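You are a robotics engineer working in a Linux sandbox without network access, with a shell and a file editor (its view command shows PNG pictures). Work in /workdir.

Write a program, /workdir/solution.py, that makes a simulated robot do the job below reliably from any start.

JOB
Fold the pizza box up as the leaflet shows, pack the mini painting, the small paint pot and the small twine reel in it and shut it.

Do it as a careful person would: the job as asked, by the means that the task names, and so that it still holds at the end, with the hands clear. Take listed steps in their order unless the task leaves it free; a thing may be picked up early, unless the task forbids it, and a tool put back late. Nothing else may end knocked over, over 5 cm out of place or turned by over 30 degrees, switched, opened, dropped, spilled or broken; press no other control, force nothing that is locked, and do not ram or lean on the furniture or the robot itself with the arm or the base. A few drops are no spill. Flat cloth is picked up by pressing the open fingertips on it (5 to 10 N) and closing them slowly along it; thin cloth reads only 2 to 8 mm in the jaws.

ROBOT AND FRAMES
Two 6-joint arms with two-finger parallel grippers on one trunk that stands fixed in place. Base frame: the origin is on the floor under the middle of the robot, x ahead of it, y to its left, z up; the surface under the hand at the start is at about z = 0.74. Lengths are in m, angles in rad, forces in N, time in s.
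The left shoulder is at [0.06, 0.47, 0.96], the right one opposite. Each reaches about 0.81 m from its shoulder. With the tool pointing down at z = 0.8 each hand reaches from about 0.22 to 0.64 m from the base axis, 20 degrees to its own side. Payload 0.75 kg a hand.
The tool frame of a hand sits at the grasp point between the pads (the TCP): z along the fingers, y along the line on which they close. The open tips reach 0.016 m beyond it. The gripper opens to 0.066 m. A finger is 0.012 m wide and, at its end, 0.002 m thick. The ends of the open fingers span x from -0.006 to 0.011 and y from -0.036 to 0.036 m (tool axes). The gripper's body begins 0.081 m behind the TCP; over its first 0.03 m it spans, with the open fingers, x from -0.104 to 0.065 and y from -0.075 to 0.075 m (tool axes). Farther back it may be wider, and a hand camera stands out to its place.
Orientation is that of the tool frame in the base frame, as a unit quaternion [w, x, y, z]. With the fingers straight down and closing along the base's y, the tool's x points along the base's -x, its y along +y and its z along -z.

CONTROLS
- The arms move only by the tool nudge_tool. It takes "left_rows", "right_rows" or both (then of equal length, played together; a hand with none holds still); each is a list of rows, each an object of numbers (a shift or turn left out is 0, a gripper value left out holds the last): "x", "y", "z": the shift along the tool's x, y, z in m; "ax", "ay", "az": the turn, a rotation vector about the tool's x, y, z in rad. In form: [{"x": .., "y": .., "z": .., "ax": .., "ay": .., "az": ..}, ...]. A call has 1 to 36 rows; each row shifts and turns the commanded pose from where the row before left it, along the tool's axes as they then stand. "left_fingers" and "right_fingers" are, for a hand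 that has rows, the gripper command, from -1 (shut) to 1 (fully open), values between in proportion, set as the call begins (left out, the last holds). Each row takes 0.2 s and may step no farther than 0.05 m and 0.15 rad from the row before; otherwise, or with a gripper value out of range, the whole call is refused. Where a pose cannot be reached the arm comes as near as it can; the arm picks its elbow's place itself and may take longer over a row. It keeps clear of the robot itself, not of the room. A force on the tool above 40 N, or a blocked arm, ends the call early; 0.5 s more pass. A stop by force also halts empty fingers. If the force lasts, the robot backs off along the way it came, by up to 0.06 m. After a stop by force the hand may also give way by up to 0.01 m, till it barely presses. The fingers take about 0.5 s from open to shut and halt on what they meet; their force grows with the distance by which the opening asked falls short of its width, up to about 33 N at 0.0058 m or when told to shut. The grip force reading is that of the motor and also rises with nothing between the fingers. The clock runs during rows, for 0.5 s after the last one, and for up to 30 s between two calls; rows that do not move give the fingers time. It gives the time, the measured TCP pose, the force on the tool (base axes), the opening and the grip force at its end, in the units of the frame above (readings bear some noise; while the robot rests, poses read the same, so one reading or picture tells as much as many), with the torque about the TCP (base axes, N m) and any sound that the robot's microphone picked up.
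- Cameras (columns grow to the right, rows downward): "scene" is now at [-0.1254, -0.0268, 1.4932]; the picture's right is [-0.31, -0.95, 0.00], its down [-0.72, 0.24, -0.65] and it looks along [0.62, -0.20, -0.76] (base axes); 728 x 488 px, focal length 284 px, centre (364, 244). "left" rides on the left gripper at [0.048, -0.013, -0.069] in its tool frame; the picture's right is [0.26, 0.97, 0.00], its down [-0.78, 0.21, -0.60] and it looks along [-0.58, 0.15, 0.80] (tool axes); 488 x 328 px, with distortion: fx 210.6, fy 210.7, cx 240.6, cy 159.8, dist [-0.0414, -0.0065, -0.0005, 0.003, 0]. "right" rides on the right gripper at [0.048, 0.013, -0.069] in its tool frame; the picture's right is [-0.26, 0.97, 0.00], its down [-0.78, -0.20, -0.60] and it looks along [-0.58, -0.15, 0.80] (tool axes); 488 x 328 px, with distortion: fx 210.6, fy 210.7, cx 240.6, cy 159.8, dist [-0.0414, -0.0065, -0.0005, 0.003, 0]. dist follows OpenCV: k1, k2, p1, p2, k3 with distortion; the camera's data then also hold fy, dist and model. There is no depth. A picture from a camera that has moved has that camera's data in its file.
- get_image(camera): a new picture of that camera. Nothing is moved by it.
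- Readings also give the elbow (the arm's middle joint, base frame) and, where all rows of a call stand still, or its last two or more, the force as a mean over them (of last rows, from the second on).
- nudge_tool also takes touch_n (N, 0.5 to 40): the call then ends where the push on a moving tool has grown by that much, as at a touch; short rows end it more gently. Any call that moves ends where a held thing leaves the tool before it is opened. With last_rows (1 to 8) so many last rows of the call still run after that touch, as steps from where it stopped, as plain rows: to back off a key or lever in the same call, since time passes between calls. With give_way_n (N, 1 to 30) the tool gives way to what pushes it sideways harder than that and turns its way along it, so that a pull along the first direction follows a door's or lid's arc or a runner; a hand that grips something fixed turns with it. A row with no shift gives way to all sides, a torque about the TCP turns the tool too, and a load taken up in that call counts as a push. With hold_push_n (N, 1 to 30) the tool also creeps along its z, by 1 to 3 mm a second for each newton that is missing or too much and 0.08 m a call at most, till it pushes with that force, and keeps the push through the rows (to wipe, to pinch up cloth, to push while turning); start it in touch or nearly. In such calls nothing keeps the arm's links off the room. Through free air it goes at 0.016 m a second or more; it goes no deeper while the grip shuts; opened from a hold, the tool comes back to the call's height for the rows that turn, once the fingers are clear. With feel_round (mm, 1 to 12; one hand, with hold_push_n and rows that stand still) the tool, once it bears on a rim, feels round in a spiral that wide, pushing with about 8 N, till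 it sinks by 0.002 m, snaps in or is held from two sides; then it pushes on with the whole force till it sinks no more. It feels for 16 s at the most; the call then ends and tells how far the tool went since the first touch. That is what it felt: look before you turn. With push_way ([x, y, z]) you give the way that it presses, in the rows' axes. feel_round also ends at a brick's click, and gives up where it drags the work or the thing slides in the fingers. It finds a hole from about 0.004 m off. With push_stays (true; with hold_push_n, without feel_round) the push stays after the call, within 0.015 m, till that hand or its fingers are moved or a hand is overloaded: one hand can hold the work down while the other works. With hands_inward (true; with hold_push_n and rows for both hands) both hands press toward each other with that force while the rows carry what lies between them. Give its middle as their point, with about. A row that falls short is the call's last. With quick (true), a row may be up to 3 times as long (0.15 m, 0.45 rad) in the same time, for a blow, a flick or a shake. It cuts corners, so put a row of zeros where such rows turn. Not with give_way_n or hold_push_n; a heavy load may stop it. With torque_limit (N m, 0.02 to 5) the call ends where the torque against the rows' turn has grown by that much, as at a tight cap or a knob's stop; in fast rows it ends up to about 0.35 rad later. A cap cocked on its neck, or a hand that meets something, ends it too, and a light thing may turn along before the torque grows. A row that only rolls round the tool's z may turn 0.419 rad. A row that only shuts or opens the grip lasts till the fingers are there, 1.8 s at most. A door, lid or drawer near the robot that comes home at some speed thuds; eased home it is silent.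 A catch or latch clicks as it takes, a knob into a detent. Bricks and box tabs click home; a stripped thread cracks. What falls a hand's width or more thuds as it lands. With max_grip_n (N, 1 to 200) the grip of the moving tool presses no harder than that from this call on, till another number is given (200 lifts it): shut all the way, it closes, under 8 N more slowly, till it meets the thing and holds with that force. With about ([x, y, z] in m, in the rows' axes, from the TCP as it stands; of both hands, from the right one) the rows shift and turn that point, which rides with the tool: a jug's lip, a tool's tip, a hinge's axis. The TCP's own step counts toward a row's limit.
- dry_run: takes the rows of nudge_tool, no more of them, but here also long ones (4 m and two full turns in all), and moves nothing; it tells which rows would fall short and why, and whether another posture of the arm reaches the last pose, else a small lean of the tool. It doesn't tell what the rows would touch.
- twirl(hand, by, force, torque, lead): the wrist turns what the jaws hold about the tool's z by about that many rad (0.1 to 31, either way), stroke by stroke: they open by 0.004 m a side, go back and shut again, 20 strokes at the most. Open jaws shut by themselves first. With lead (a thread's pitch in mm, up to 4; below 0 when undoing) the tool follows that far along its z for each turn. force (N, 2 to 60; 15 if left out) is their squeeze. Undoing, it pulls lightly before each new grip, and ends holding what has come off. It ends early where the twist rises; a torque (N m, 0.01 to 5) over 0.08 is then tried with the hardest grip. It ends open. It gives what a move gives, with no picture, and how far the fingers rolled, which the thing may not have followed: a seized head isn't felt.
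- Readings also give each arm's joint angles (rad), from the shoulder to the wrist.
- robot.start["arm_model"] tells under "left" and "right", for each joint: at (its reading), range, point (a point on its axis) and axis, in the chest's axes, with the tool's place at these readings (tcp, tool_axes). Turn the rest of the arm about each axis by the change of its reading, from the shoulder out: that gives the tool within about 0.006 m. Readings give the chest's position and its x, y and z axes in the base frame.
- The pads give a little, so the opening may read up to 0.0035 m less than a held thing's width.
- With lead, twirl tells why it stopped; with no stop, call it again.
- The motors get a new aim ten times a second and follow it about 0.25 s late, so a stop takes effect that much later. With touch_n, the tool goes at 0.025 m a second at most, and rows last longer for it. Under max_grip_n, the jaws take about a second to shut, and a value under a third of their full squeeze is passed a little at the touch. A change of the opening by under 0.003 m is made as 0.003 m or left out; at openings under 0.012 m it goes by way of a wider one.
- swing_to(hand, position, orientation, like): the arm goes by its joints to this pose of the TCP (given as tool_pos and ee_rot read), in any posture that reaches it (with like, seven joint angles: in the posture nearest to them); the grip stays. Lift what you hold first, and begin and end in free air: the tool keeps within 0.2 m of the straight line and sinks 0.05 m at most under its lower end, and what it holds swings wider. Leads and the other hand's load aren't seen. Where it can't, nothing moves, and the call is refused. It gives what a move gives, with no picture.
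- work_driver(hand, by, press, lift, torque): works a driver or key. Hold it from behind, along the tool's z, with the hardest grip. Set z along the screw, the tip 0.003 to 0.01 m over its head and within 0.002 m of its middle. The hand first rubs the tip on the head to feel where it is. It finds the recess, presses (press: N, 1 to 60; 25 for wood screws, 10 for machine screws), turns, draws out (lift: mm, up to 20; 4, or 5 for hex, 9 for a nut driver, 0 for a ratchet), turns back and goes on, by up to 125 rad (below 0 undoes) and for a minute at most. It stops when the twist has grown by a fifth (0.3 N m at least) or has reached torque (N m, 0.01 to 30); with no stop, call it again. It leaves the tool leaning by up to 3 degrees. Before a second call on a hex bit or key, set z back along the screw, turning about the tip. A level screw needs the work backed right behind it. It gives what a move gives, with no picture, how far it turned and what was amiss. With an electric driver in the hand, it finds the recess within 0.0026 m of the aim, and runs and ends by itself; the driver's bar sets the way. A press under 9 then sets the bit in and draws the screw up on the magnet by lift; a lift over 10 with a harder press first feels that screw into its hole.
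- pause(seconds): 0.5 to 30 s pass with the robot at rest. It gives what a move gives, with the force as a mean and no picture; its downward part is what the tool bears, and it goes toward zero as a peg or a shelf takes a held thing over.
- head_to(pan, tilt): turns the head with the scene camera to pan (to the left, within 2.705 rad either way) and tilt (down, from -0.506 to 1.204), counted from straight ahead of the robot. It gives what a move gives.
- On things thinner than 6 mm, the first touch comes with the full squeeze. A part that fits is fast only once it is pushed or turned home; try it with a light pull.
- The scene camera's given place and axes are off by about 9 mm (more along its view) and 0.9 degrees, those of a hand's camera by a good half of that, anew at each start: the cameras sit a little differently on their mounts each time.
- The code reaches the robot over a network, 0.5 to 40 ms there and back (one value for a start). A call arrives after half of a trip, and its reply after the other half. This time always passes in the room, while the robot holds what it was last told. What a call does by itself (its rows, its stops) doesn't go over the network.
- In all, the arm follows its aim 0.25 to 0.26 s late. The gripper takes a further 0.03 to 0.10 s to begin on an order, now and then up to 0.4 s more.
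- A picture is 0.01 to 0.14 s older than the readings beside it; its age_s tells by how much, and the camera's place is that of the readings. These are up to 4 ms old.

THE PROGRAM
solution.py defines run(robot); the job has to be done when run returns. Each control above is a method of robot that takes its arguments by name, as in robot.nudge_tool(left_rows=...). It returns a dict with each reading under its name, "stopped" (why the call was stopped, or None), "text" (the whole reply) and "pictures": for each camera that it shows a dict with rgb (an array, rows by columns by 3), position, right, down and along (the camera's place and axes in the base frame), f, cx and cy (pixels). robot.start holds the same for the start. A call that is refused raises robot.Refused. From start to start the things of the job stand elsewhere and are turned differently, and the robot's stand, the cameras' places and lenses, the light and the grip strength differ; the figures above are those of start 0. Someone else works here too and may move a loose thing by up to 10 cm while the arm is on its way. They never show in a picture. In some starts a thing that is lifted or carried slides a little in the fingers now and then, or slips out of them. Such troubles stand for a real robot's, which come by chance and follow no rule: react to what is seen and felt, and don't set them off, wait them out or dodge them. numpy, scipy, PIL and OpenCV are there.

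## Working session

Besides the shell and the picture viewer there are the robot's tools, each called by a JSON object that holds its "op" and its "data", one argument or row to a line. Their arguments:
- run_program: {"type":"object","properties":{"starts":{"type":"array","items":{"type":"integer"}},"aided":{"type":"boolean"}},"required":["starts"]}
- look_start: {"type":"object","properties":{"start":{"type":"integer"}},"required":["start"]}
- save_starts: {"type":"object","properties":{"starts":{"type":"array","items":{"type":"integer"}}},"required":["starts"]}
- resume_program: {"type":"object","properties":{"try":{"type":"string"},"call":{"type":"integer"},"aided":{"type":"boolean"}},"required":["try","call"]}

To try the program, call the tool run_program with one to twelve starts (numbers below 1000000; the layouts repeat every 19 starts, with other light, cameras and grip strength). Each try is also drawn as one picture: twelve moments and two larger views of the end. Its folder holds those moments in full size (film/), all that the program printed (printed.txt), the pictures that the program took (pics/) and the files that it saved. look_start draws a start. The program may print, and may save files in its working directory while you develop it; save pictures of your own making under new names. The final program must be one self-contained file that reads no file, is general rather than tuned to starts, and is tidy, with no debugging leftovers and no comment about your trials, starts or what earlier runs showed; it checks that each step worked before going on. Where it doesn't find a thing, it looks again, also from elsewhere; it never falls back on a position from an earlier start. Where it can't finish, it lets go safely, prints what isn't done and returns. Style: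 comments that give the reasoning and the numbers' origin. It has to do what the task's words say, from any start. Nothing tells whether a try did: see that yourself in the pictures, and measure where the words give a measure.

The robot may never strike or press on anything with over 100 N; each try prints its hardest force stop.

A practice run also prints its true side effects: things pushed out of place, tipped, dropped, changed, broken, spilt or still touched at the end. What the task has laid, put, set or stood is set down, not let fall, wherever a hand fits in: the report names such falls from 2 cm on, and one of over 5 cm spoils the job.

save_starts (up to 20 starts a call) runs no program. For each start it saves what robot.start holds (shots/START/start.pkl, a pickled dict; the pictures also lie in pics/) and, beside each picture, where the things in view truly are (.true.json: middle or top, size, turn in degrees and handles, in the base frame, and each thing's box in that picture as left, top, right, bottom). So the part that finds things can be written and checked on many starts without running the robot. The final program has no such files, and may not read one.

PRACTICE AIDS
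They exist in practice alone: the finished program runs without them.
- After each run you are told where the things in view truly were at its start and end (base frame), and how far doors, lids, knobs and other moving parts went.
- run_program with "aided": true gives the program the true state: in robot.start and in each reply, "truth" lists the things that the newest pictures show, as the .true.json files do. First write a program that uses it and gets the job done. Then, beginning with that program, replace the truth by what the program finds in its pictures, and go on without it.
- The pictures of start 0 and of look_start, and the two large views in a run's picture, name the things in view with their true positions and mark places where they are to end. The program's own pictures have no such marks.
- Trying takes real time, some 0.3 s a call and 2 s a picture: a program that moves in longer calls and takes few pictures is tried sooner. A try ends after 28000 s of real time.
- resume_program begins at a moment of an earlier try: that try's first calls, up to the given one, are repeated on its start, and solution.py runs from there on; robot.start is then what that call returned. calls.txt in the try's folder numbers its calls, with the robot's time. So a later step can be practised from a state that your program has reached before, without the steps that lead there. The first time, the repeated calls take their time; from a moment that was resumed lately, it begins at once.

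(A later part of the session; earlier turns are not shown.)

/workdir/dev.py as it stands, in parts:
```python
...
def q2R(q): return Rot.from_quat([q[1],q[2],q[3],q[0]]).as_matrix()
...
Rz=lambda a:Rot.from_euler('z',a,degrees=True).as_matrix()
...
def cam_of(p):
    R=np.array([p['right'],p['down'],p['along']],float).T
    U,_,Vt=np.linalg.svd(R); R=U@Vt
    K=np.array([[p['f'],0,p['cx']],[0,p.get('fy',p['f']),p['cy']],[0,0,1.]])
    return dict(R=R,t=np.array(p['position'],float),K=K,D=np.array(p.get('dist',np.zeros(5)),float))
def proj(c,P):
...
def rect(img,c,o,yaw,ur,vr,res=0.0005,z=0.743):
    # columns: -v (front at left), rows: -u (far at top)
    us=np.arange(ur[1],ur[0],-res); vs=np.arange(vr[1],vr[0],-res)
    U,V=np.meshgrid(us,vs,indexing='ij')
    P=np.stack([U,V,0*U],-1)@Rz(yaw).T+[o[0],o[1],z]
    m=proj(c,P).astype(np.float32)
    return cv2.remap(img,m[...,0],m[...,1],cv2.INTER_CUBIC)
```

View /workdir/tmp/a.png

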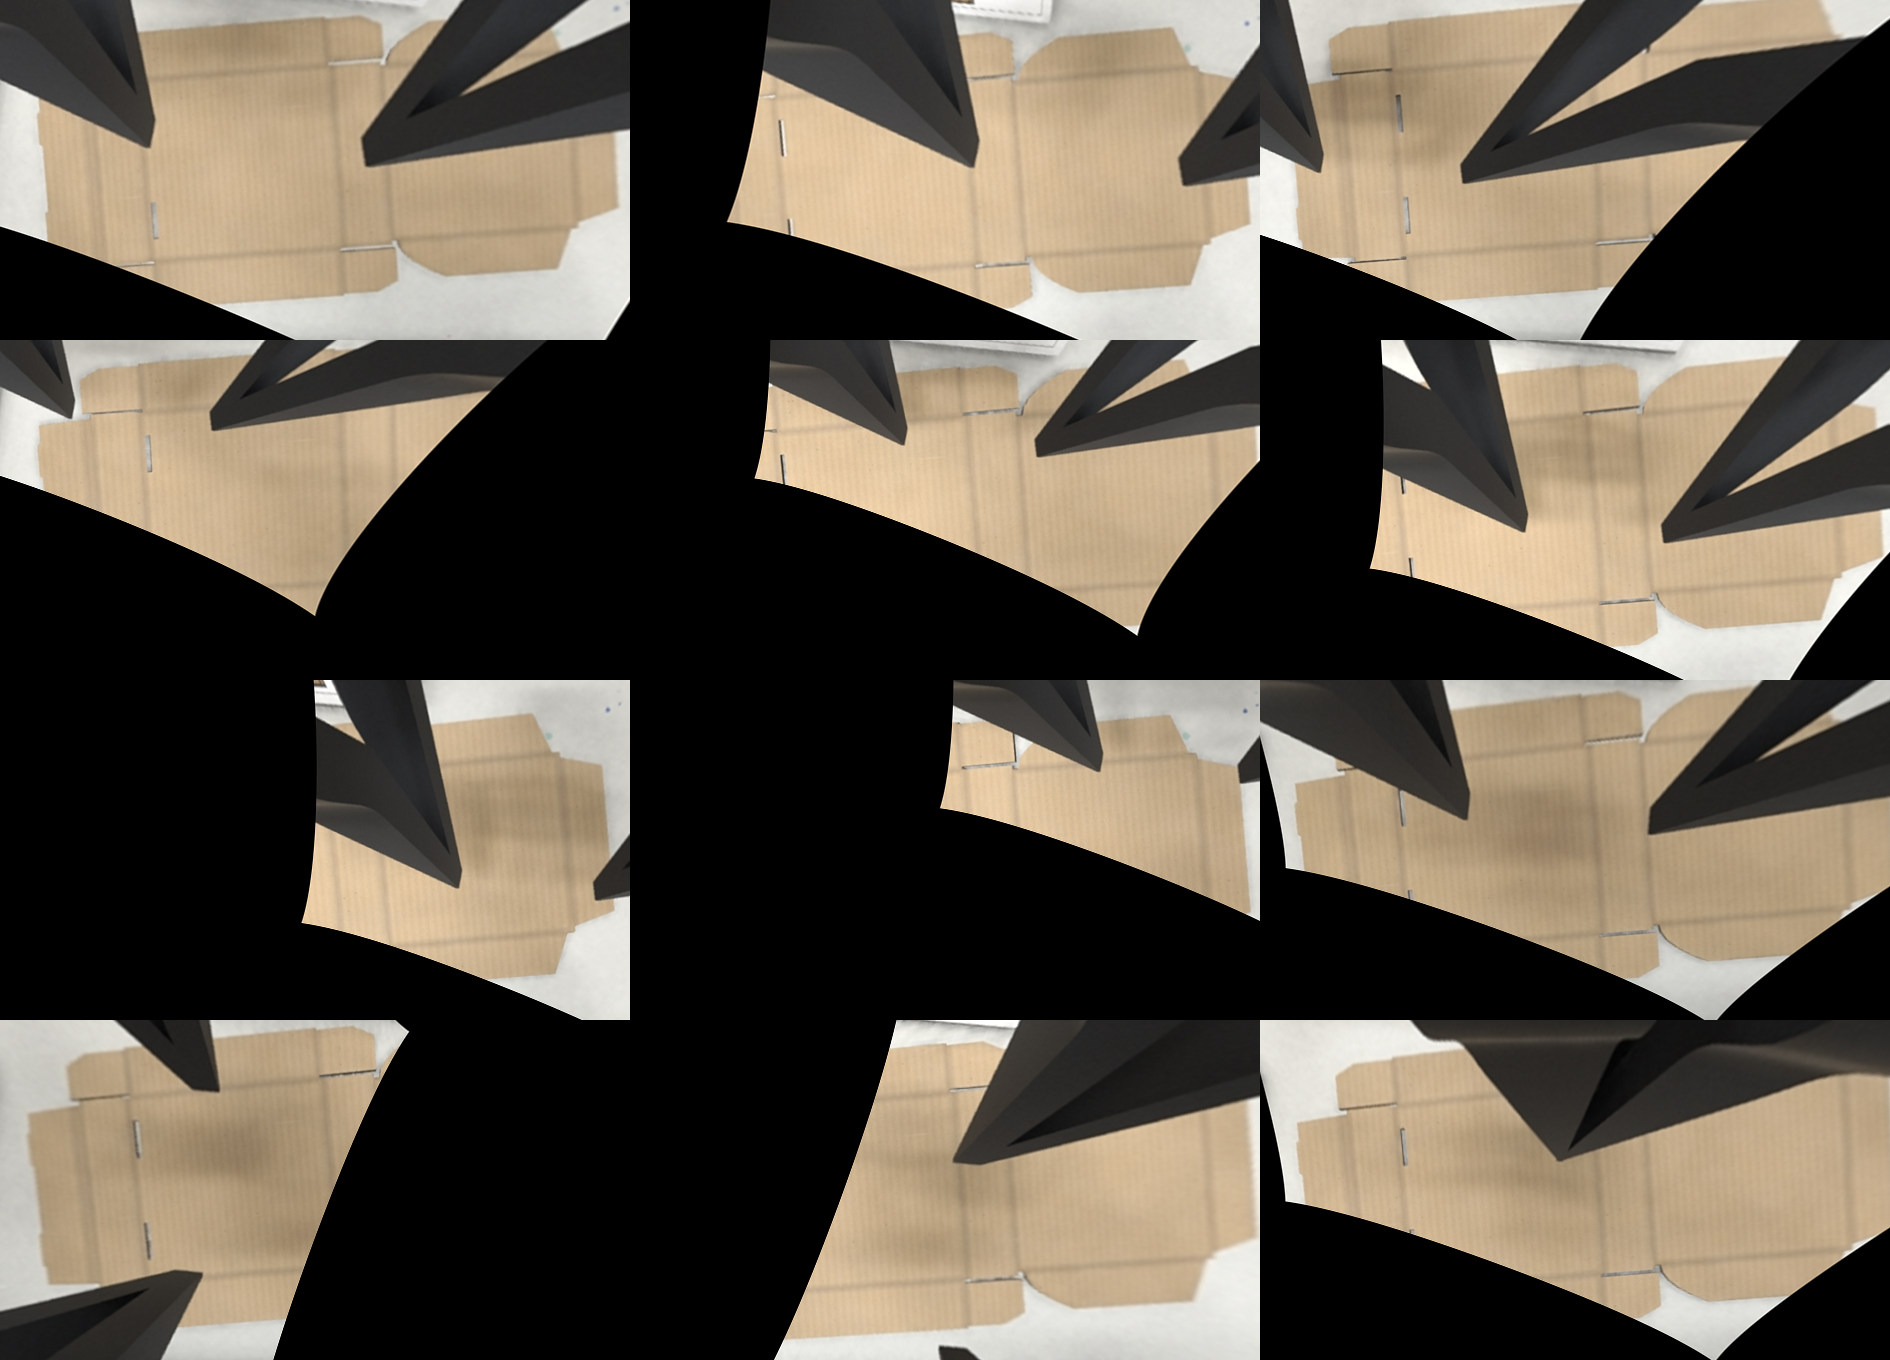

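```bash
cd /workdir; python3 -c "
import cv2,glob,numpy as np
fs=sorted(glob.glob('runs/004_start0/pics/*right.png'))
ims=[cv2.resize(cv2.imread(fs[i]),None,fx=2,fy=2,interpolation=cv2.INTER_CUBIC) for i in (3,6,7,4)]
cv2.imwrite('tmp/a.png',np.vstack([np.hstack(ims[i*2:i*2+2]) for i in range(2)]))
"
```

```text
(no output)
```

View /workdir/tmp/a.png

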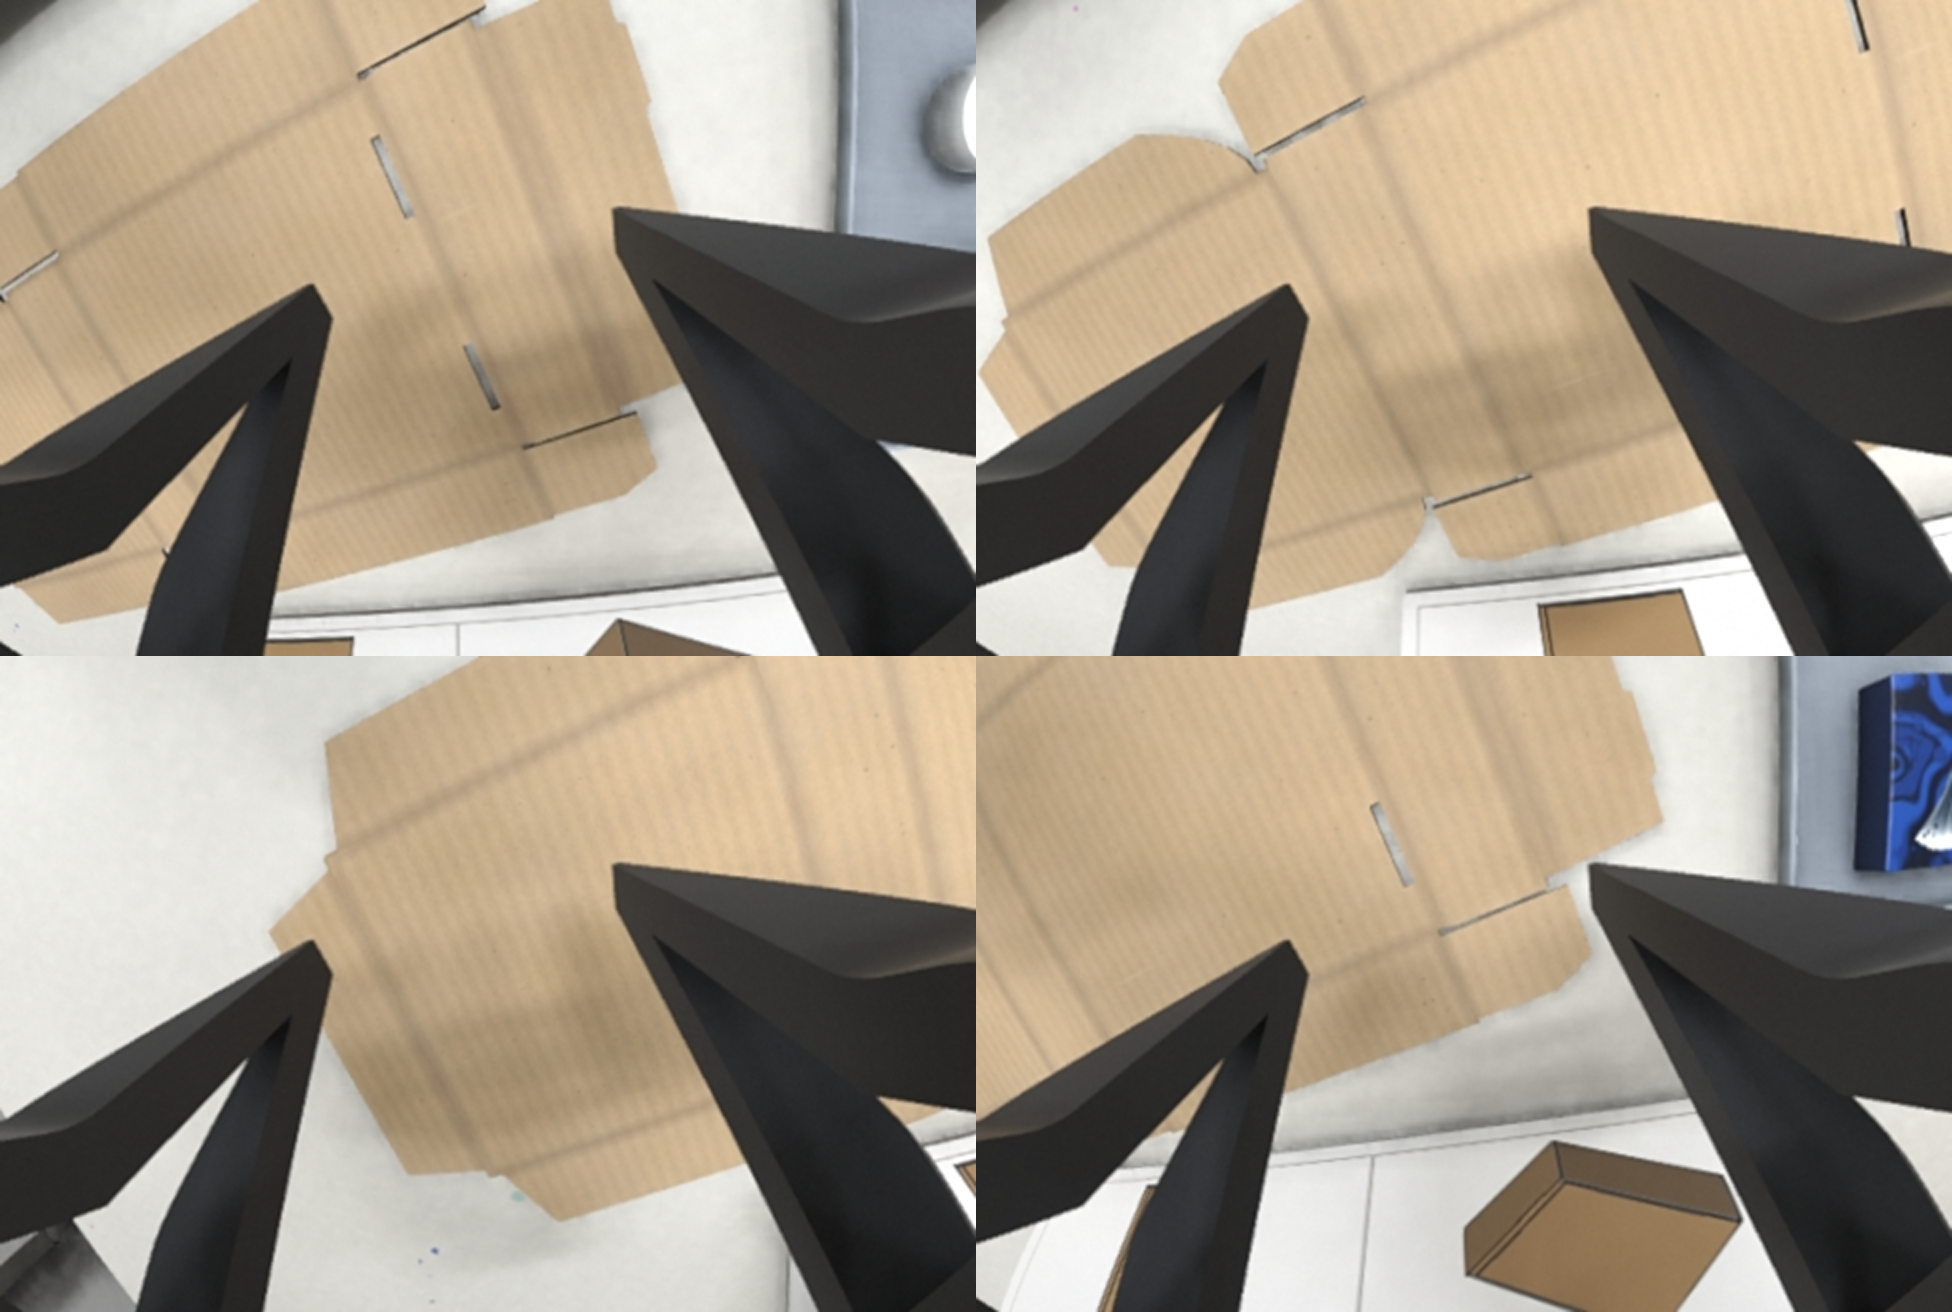

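```bash
cd /workdir; cat > bl.py <<'EOF'
from dev import *
from scipy.ndimage import map_coordinates, gaussian_filter
from scipy.optimize import least_squares
P0=dict(vi=197.,ui=87.,t0=32.,t1=65.,tv=200.,uf=91.,ue0=94.,ue1=138.,ve=150.,c1=136.,c2=125.,us=140.,vs=93.,
 ub=90.,be0=94.,be1=138.,bv=-148.,bc1=-134.,bc2=125.,uw=125.,wv0=-195.,wv1=-308.,wv2=-323.,ul=87.,fv=-367.,fu0=82.,fu1=70.,
 s0=32.,s1=66.,sv0=88.,sv1=93.,
 cs=91.7,cf=96.4,cb=-96.4,cl=-144.7,cw=87.,cp=-327.5,ct=147.6,ce=93.)
def segs(p):
    g=type('o',(),p)
    # outline segments, walking so that card lies to the left... (a,b) with normal given by rule below
    S=[((0,g.vi),(g.t0,g.vi)),((g.t0,g.tv),(g.t1,g.tv)),((g.t1,g.vi),(g.ui,g.vi)),((g.ui,g.vi),(g.ui,152)),
       ((g.ue0,g.ve),(g.c2,g.ve)),((g.c2,g.ve),(g.ue1,g.c1)),((g.ue1,g.c1),(g.ue1,g.vs)),((g.us,g.vs),(g.us,-g.vs)),
       ((g.be1,-g.vs),(g.be1,g.bc1)),((g.be1,g.bc1),(g.bc2,g.bv)),((g.bc2,g.bv),(g.be0+8,g.bv)),
       ((g.uw,g.wv0),(g.uw,g.wv1)),((g.uw,g.wv1),(g.ul,g.wv2)),((g.fu0,-328),(g.fu1,g.fv)),((g.fu1,g.fv),(0,g.fv))]
    C=[((g.cs,-88),(g.cs,88)),((0,g.cf),(28,g.cf)),((70,g.cf),(88,g.cf)),((0,g.cb),(86,g.cb)),((0,g.cl),(82,g.cl)),((g.cw,-160),(g.cw,-318)),((0,g.cp),(78,g.cp)),((0,g.ct),(83,g.ct)),((98,g.ce),(134,g.ce)),((98,-g.ce),(134,-g.ce))]
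    return S,C
def samples(p,counts=None):
    S,C=segs(p); S0,C0=segs(P0)
    pts=[];nrm=[];kind=[]
    for k,(L,L0) in enumerate(((S,S0),(C,C0))):
        for (a,b),(a0,b0) in zip(L,L0):
            a=np.array(a,float);b=np.array(b,float);l=np.linalg.norm(np.subtract(a0,b0));n=max(2,int(l/4))
            d=(b-a)/np.linalg.norm(b-a); N=np.array([-d[1],d[0]])
            for s in np.linspace(2.5/l,1-2.5/l,n):
                for m in (1,-1):
                    q=a+(b-a)*s
                    pts.append([m*q[0],q[1],0]);nrm.append([m*N[0],N[1],0]);kind.append(k)
    return np.array(pts)/1000,np.array(nrm),np.array(kind)
def feats(rgb):
    f=rgb.astype(np.float32)
    ch=(f[...,0]-f[...,2])
    lum=f.mean(-1)
    return gaussian_filter(ch,0.6),gaussian_filter(lum,0.7)
def measure(F,c,P,N,kind,rng):
    ch,lum=F
    a=proj(c,P); T=np.cross(N,[0,0,1.]); t=proj(c,P+T*0.001)-a; t/=np.linalg.norm(t,axis=1,keepdims=True)+1e-9
    n=np.stack([-t[:,1],t[:,0]],1); o=proj(c,P+N*0.001)-a
    sc=np.abs((n*o).sum(1))
    n*=np.sign((n*o).sum(1))[:,None]
    s=np.arange(-rng-4,rng+4.01,0.5)
    X=a[:,None]+n[:,None]*s[None,:,None]
    H,W=ch.shape
    ok=(a[:,0]>3)&(a[:,0]<W-4)&(a[:,1]>3)&(a[:,1]<H-4)&(((P-c['t'])@c['R'])[:,2]>0.02)
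    samp=lambda I:sum(map_coordinates(I,[X[...,1]+k*t[:,1:2],X[...,0]+k*t[:,0:1]],order=1,mode='nearest') for k in (-1,0,1))/3
    C=samp(ch);L=samp(lum)
    m=8
    g=np.where(kind[:,None]==0,C[:,m-2:-m-2]-C[:,m+2:C.shape[1]-m+2],(np.minimum(L[:,:-2*m],L[:,2*m:])-L[:,m:-m])*3)
    dark=np.minimum(L[:,2*m:],L[:,:-2*m])<75
    cardok=np.where(kind[:,None]==0,True,np.minimum(np.minimum(C[:,:-2*m],C[:,2*m:]),C[:,m:-m])>35)
    g=np.where(dark|~cardok,0,g)
    i=np.clip(g.argmax(1),1,g.shape[1]-2); r=np.arange(len(i))
    g0,g1,g2=g[r,i-1],g[r,i],g[r,i+1]
    off=np.clip(0.5*(g0-g2)/np.minimum(g0-2*g1+g2,-1e-6),-1,1)
    d=s[m:-m][i]+off*0.5
    ok&=(g1>18)&(g0>0)&(g2>0)&(g1>=g0)&(g1>=g2)
    return a+n*d[:,None],n,ok
def moved(c,x):
    d=dict(c); d['R']=Rot.from_rotvec(x[3:6]).as_matrix()@c['R']; d['t']=c['t']+x[:3]; return d
def fitcam(F,c,P,N,kind,rngs=(25,15,8,4,2,2)):
    for rng in rngs:
        k=np.ones(len(P),bool) if rng<10 else kind==0
        m,n,ok=measure(F,c,P[k],N[k],kind[k],rng)
        Pk=P[k][ok];m=m[ok];n=n[ok]
        f=lambda x:np.r_[((proj(moved(c,x),Pk)-m)*n).sum(1),x[:3]*50*(rng>5),x[3:]*10*(rng>5)]
        s=least_squares(f,np.zeros(6),loss='cauchy',f_scale=max(0.4,rng/6),x_scale=0.01)
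        c=moved(c,s.x)
    return c,np.median(np.abs(s.fun[:-6])),ok.sum()
EOF
cat > t1.py <<'EOF'
from bl import *
log=pickle.load(open('runs/004_start0/log.pkl','rb'))
o=np.array([0.372,-0.217,0.743]); yaw=5.3
pics=[]
for i,r in enumerate(log):
    for c,p in r['pictures'].items():
        if c=='right':
            cam=cam_of(p); cam['R']=Rz(-yaw)@cam['R']; cam['t']=Rz(-yaw)@(cam['t']-o)
            pics.append((p['rgb'],cam,feats(p['rgb'])))
p=dict(P0)
P,N,kind=samples(p)
cams=[]
for rgb,c,F in pics:
    best=None
    for a in (0,0.07):
      for dx in (-.01,0.,.01):
        c0=moved(c,np.array([dx,0,0,0,0,-a]))
        c1,e,n=fitcam(F,c0,P,N,kind)
        if best is None or n>best[2]: best=(c1,e,n)
    c1,e,n=best
    print((c1['t']-c['t'])*1000,np.degrees(Rot.from_matrix(c1['R']@c['R'].T).as_rotvec()),e,n); cams.append(c1)
keys=[k for k in p if k not in('cs','cf','cb','s0','s1','sv0','sv1','t0','t1','uf','ue0','ub','be0','wv0','vs')]
for it in range(3):
    P,N,kind=samples(p)
    M=[measure(F,c,P,N,kind,4 if it<2 else 2) for (rgb,_,F),c in zip(pics,cams)]
    def f(x):
        q=dict(p); q.update({k:p[k]+x[i]*1000 for i,k in enumerate(keys)})
        P,_,_=samples(q)
        return np.concatenate([((proj(moved(c,x[len(keys)+6*j:][:6]),P[ok])-m[ok])*n[ok]).sum(1) for j,(c,(m,n,ok)) in enumerate(zip(cams,M))]+[x[:len(keys)]*100])
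    s=least_squares(f,np.zeros(len(keys)+6*len(cams)),loss='soft_l1',f_scale=0.3,x_scale=0.01,max_nfev=12)
    p.update({k:round(float(p[k]+s.x[i]*1000),2) for i,k in enumerate(keys)})
    cams=[moved(c,s.x[len(keys)+6*j:][:6]) for j,c in enumerate(cams)]
    print(np.median(np.abs(s.fun)),p)
pickle.dump((p,cams),open('tmp/fit.pkl','wb'))
acc=0;w=0
for (rgb,c,F),c1 in zip(pics,cams):
    print((c1['t']-c['t'])*1000,np.degrees(Rot.from_matrix(c1['R']@c['R'].T).as_rotvec()))
    im=rect(rgb[...,::-1].copy(),c1,(0,0),0,(-0.15,0.15),(-0.38,0.21),0.0003,0).astype(float)
    m=cv2.erode((im.mean(-1)>90).astype(np.uint8),np.ones((1,1)))>0
    big=cv2.morphologyEx((~m).astype(np.uint8),cv2.MORPH_OPEN,np.ones((25,25)))
    m=cv2.dilate(big,np.ones((25,25)))==0
    ww=m/c1['t'][2]**4
    acc=acc+im*ww[...,None];w=w+ww
im=(acc/(w[...,None]+1e-9)).astype(np.uint8)
cv2.imwrite('tmp/mosaic.png',im)
EOF
time python3 t1.py
```

```text
[-0.64    4.6079  0.8347] [ 0.8721  0.6368 -3.9868] 0.3419724320595585 469
[-0.2633  7.6814 -2.5292] [ 1.1393  0.1951 -4.1951] 0.30109480202561667 330
[4.5074 1.5347 1.0138] [ 1.0521  1.8699 -4.4868] 0.2747662921354238 324
[-0.3599  3.9573 -1.7479] [ 0.9721  1.0686 -3.7037] 0.20461675109606364 149
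[ 4.7223  8.6757 -2.2616] [ 1.3099  1.1856 -4.4713] 0.2948701292672663 191
[ 8.618   6.2936 -0.8454] [ 1.2435  1.6044 -4.8801] 0.2953998653418586 317
[ 6.6182  5.7422 -2.2346] [ 1.5321  1.5906 -4.5512] 0.33441508042577395 192
[-1.3357  6.7754 -3.1495] [ 1.0879  0.3006 -4.6146] 0.2299503953845713 116
[ 3.1803  4.1652 -2.146 ] [ 2.048   1.0308 -4.6552] 0.23891044820200213 332
[-6.6982  3.8867 -2.3771] [ 0.8977  1.714  -4.584 ] 0.16203430370259125 281
[ 5.8301 -5.2423 -1.4669] [ 1.7534  0.3622 -4.2173] 0.16757671631660698 370
[ 3.9001  5.4246 -1.8989] [ 2.0661  1.1283 -4.6087] 0.23371095379053347 292
0.14684961323050794 {'vi': 198.25, 'ui': 87.68, 't0': 32.0, 't1': 65.0, 'tv': 201.17, 'uf': 91.0, 'ue0': 94.0, 'ue1': 137.79, 've': 153.8, 'c1': 134.85, 'c2': 127.44, 'us': 139.58, 'vs': 93.0, 'ub': 90.0, 'be0': 94.0, 'be1': 137.57, 'bv': -148.23, 'bc1': -130.05, 'bc2': 127.83, 'uw': 127.09, 'wv0': -195.0, 'wv1': -305.57, 'wv2': -321.79, 'ul': 86.72, 'fv': -367.82, 'fu0': 82.43, 'fu1': 70.55, 's0': 32.0, 's1': 66.0, 'sv0': 88.0, 'sv1': 93.0, 'cs': 91.7, 'cf': 96.4, 'cb': -96.4, 'cl': -144.38, 'cw': 87.02, 'cp': -327.54, 'ct': 145.44, 'ce': 92.85}
0.1323414792691185 {'vi': 198.31, 'ui': 87.73, 't0': 32.0, 't1': 65.0, 'tv': 201.24, 'uf': 91.0, 'ue0': 94.0, 'ue1': 137.84, 've': 153.76, 'c1': 134.07, 'c2': 127.86, 'us': 139.58, 'vs': 93.0, 'ub': 90.0, 'be0': 94.0, 'be1': 137.62, 'bv': -148.2, 'bc1': -128.32, 'bc2': 127.58, 'uw': 127.1, 'wv0': -195.0, 'wv1': -305.37, 'wv2': -321.65, 'ul': 86.66, 'fv': -367.69, 'fu0': 82.39, 'fu1': 70.59, 's0': 32.0, 's1': 66.0, 'sv0': 88.0, 'sv1': 93.0, 'cs': 91.7, 'cf': 96.4, 'cb': -96.4, 'cl': -144.36, 'cw': 87.04, 'cp': -327.44, 'ct': 145.07, 'ce': 92.86}
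0.13058628050393575 {'vi': 198.31, 'ui': 87.74, 't0': 32.0, 't1': 65.0, 'tv': 201.25, 'uf': 91.0, 'ue0': 94.0, 'ue1': 137.85, 've': 153.75, 'c1': 133.96, 'c2': 127.88, 'us': 139.58, 'vs': 93.0, 'ub': 90.0, 'be0': 94.0, 'be1': 137.63, 'bv': -148.18, 'bc1': -128.09, 'bc2': 127.56, 'uw': 127.06, 'wv0': -195.0, 'wv1': -305.29, 'wv2': -321.58, 'ul': 86.67, 'fv': -367.59, 'fu0': 82.33, 'fu1': 70.57, 's0': 32.0, 's1': 66.0, 'sv0': 88.0, 'sv1': 93.0, 'cs': 91.7, 'cf': 96.4, 'cb': -96.4, 'cl': -144.33, 'cw': 87.02, 'cp': -327.37, 'ct': 144.91, 'ce': 92.85}
[0.7209 4.9319 1.203 ] [ 0.9052  0.8946 -4.0264]
[ 2.4203  8.3541 -2.0518] [ 1.0198  0.7127 -4.1444]
[3.6895 1.3978 0.4264] [ 1.0063  1.7471 -4.3492]
[ 0.65    3.0813 -0.1357] [ 1.3448  1.5246 -3.8026]
[ 4.0671  9.1405 -2.4898] [ 1.2195  1.0396 -4.5064]
[ 6.1607  6.9135 -2.2954] [ 1.0046  1.0576 -4.7538]
[ 3.5336  8.0634 -2.6817] [ 1.1699  0.6822 -4.8768]
[-0.7818  6.9942 -2.6649] [ 0.9977  0.4629 -4.5255]
[ 4.0681  4.1381 -1.2408] [ 2.1284  1.2861 -4.6482]
[-6.776   2.2792 -3.4469] [ 1.2778  1.6537 -4.4889]
[ 5.5507 -4.8437 -2.0715] [ 1.647   0.3105 -4.2436]
[ 4.0947  5.5163 -1.1826] [ 2.1071  1.2604 -4.566 ]
real	0m15.421s
user	0m16.772s
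sys	0m1.006s
```

View /workdir/tmp/mosaic.png

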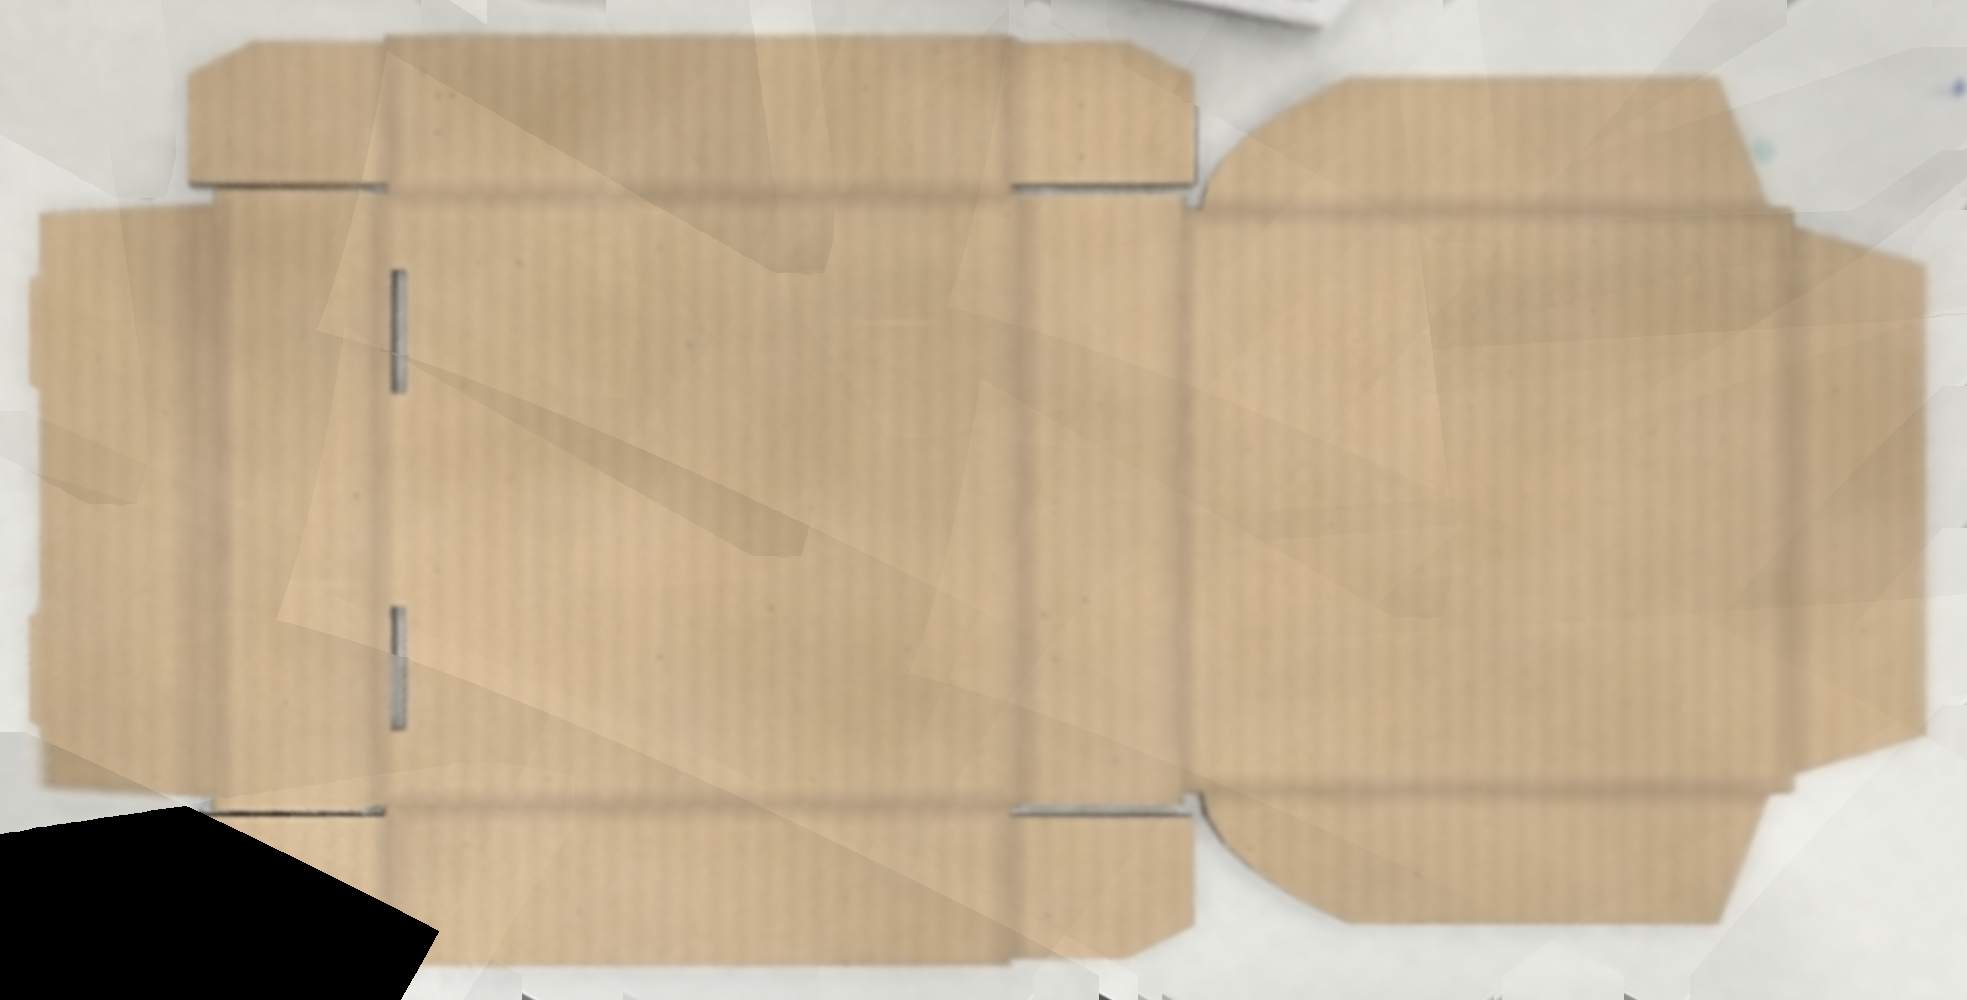

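```bash
cd /workdir; cat > t2.py <<'EOF'
from dev import *
import json
st=pickle.load(open('shots/0/start.pkl','rb'))
log=pickle.load(open('runs/004_start0/log.pkl','rb'))
def fk(m,q):
    R=np.eye(3);t=np.zeros(3)
    for i in (0,1,3,4,5,6):
        a=np.array(m['axis'][i]);a=a/np.linalg.norm(a);p=np.array(m['point'][i])
        Ri=Rot.from_rotvec(a*(q[i]-m['at'][i])).as_matrix()
        t=t+R@(p-Ri@p);R=R@Ri
    return R@m['tcp']+t+[0,0,0.96],R@np.array(m['tool_axes']).T,R,t
m=st['arm_model']['right']
for r in log[:26]:
    if 'right_tool_pos' in r:
        p,R,_,_=fk(m,r['right_joint angles'])
        print((p-r['right_tool_pos'])*1000,np.degrees(Rot.from_matrix(R@q2R(r['right_ee_rot']).T).as_rotvec()),r['right_joint angles'])
for h in ('left','right'):
  for s in (0,5):
    m=pickle.load(open(f'shots/{s}/start.pkl','rb'))['arm_model'][h]
    R=np.eye(3);t=np.zeros(3)
    print(h,s)
    for i in (0,1,3,4,5,6):
        a=np.array(m['axis'][i]);a=a/np.linalg.norm(a);p=np.array(m['point'][i])
        print(i,R@a,R@p+t)
        Ri=Rot.from_rotvec(a*(0-m['at'][i])).as_matrix()
        t=t+R@(p-Ri@p);R=R@Ri
    print(R@m['tcp']+t,R@np.array(m['tool_axes']).T)
ims=[]
for i in range(19):
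    d=pickle.load(open(f'shots/{i}/start.pkl','rb'));p=d['pictures']['scene']
    im=rect(p['rgb'][...,::-1].copy(),cam_of(p),(0,0),0,(0.05,0.85),(-0.7,0.55),0.0026,0.741)
    for x in np.arange(0.1,0.85,0.1): cv2.line(im,(0,int((0.85-x)/0.0026)),(8 if abs(x-0.5)>.01 else 25,int((0.85-x)/0.0026)),(0,0,255),1)
    cv2.line(im,(int(0.55/0.0026),0),(int(0.55/0.0026),400),(255,0,0),1)
    cv2.putText(im,str(i),(30,25),0,0.8,(0,0,255),2)
    ims.append(im)
    print(i,d['pictures']['right']['f'],d['pictures']['right']['rgb'].shape,d['pictures']['left']['f'])
ims.append(ims[0]*0)
cv2.imwrite('tmp/a.png',np.vstack([np.hstack(ims[i*4:i*4+4]) for i in range(5)]))
EOF
python3 t2.py
```

```text
[ 0.0977 -0.1561 -0.0729] [-0.1015  0.1104  0.0215] [0.874, 0.105, 0.0, 1.424, 0.002, 1.627, 0.869]
[-0.0493  0.203  -0.2284] [-0.0679 -0.0738  0.0579] [0.564, 0.543, 0.0, 1.21, 0.23, 1.756, 0.569]
[-0.0994  0.3043 -0.1135] [ 0.0248  0.0361 -0.0249] [0.161, 0.33, 0.0, 1.593, 0.082, 1.669, 0.152]
[-0.1915  0.568  -0.0031] [-0.0389 -0.0857  0.0253] [0.796, 0.728, 0.0, 1.199, 0.244, 1.471, 0.733]
[ 0.438  -0.3589  0.3902] [ 0.0606 -0.0316  0.0289] [0.674, 1.093, 0.0, 0.504, 0.225, 1.82, 0.702]
[ 0.0804 -0.0118 -0.0417] [-0.0434  0.0209  0.0545] [0.351, 0.635, 0.0, 1.424, 0.127, 1.436, 0.316]
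[-0.1385 -0.2264  0.1724] [ 0.074   0.0796 -0.049 ] [0.429, 0.389, 0.0, 1.829, 0.154, 1.264, 0.353]
[-0.1836  0.1063  0.0914] [ 0.038  -0.018  -0.0312] [-0.079, 0.3, 0.0, 1.986, -0.014, 1.22, -0.07]
[ 0.4561 -0.0659  0.3328] [-0.0959 -0.1325 -0.0559] [-0.063, 0.602, 0.0, 1.438, -0.012, 1.456, -0.063]
[-0.224  -0.4492 -0.6553] [-0.0882  0.0288  0.0186] [0.646, 0.161, 0.0, 1.943, 0.012, 1.054, 0.637]
[0.2363 0.1635 0.1829] [ 0.0385 -0.0032 -0.047 ] [0.648, 0.159, 0.0, 1.941, 0.002, 1.058, -0.918]
[-0.3    -0.0028  0.0929] [ 0.0153 -0.0105 -0.0166] [0.649, 0.157, 0.0, 1.941, 0.002, 1.051, 2.217]
[-0.1394 -0.1028 -0.2061] [-0.0587 -0.0332 -0.0096] [0.648, 0.157, 0.0, 1.941, 0.003, 1.052, 0.644]
[-0.2393 -0.1026 -0.2061] [-0.0577 -0.0329  0.105 ] [0.648, 0.157, 0.0, 1.941, 0.003, 1.052, 0.642]
[-0.1383 -0.0262  0.4208] [ 0.0114 -0.1243  0.1049] [0.648, 0.155, 0.0, 1.941, 0.003, 1.052, 0.642]
left 0
0 [ 0.  0. -1.] [ 0.06    0.47   -0.0481]
1 [0. 1. 0.] [0.06 0.47 0.  ]
3 [ 0.  1. -0.] [0.1195 0.47   0.3   ]
4 [ 0.     -0.0001 -1.    ] [0.1195 0.47   0.5   ]
5 [ 0.0001  1.     -0.    ] [0.1195 0.47   0.6   ]
6 [ 0.0001 -0.0001 -1.    ] [0.1195 0.47   0.7047]
[0.1194 0.4701 0.7997] [[ 1.      0.0009 -0.0009]
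 [-0.0009  1.      0.0001]
 [ 0.0009 -0.      1.    ]]
left 5
0 [ 0.  0. -1.] [ 0.06    0.47   -0.0481]
1 [-0.  1.  0.] [0.06 0.47 0.  ]
3 [-0.  1. -0.] [0.1196 0.47   0.3   ]
4 [ 0.0002  0.     -1.    ] [0.1195 0.47   0.5   ]
5 [-0.0001  1.      0.0001] [0.1195 0.4699 0.6   ]
6 [ 0.0002  0.0001 -1.    ] [0.1194 0.47   0.7047]
[0.1193 0.47   0.7997] [[ 1.      0.0007 -0.001 ]
 [-0.0006  1.     -0.0001]
 [ 0.001   0.0001  1.    ]]
right 0
0 [0. 0. 1.] [ 0.06  -0.47  -0.048]
1 [-0.0001  1.      0.    ] [ 0.06 -0.47  0.  ]
3 [-0.0001  1.     -0.    ] [ 0.1195 -0.47    0.3   ]
4 [0.0001 0.     1.    ] [ 0.1194 -0.47    0.5   ]
5 [-0.  1.  0.] [ 0.1195 -0.47    0.6   ]
6 [ 0. -0.  1.] [ 0.1195 -0.47    0.7047]
[ 0.1194 -0.47    0.7997] [[ 1.     -0.0008 -0.0008]
 [ 0.0008  1.     -0.    ]
 [ 0.0008 -0.0001  1.    ]]
right 5
0 [0. 0. 1.] [ 0.06  -0.47  -0.048]
1 [-0.  1.  0.] [ 0.06 -0.47  0.  ]
3 [-0.  1. -0.] [ 0.1195 -0.47    0.3   ]
4 [0.     0.0001 1.    ] [ 0.1195 -0.4699  0.5001]
5 [0. 1. 0.] [ 0.1195 -0.47    0.6001]
6 [ 0.0001 -0.      1.    ] [ 0.1195 -0.47    0.7048]
[ 0.1195 -0.4701  0.7998] [[ 1.0001 -0.0007 -0.0007]
 [ 0.0007  1.     -0.    ]
 [ 0.0007  0.      1.    ]]
0 210.6 (328, 488, 3) 210.6
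1 210.6 (328, 488, 3) 210.6
2 210.6 (328, 488, 3) 210.6
3 210.6 (328, 488, 3) 210.6
4 210.6 (328, 488, 3) 210.6
5 210.6 (328, 488, 3) 210.6
6 210.6 (328, 488, 3) 210.6
7 210.6 (328, 488, 3) 210.6
8 210.6 (328, 488, 3) 210.6
9 210.6 (328, 488, 3) 210.6
10 210.6 (328, 488, 3) 210.6
11 210.6 (328, 488, 3) 210.6
12 210.6 (328, 488, 3) 210.6
13 210.6 (328, 488, 3) 210.6
14 210.6 (328, 488, 3) 210.6
15 210.6 (328, 488, 3) 210.6
16 210.6 (328, 488, 3) 210.6
17 210.6 (328, 488, 3) 210.6
18 210.6 (328, 488, 3) 210.6
```

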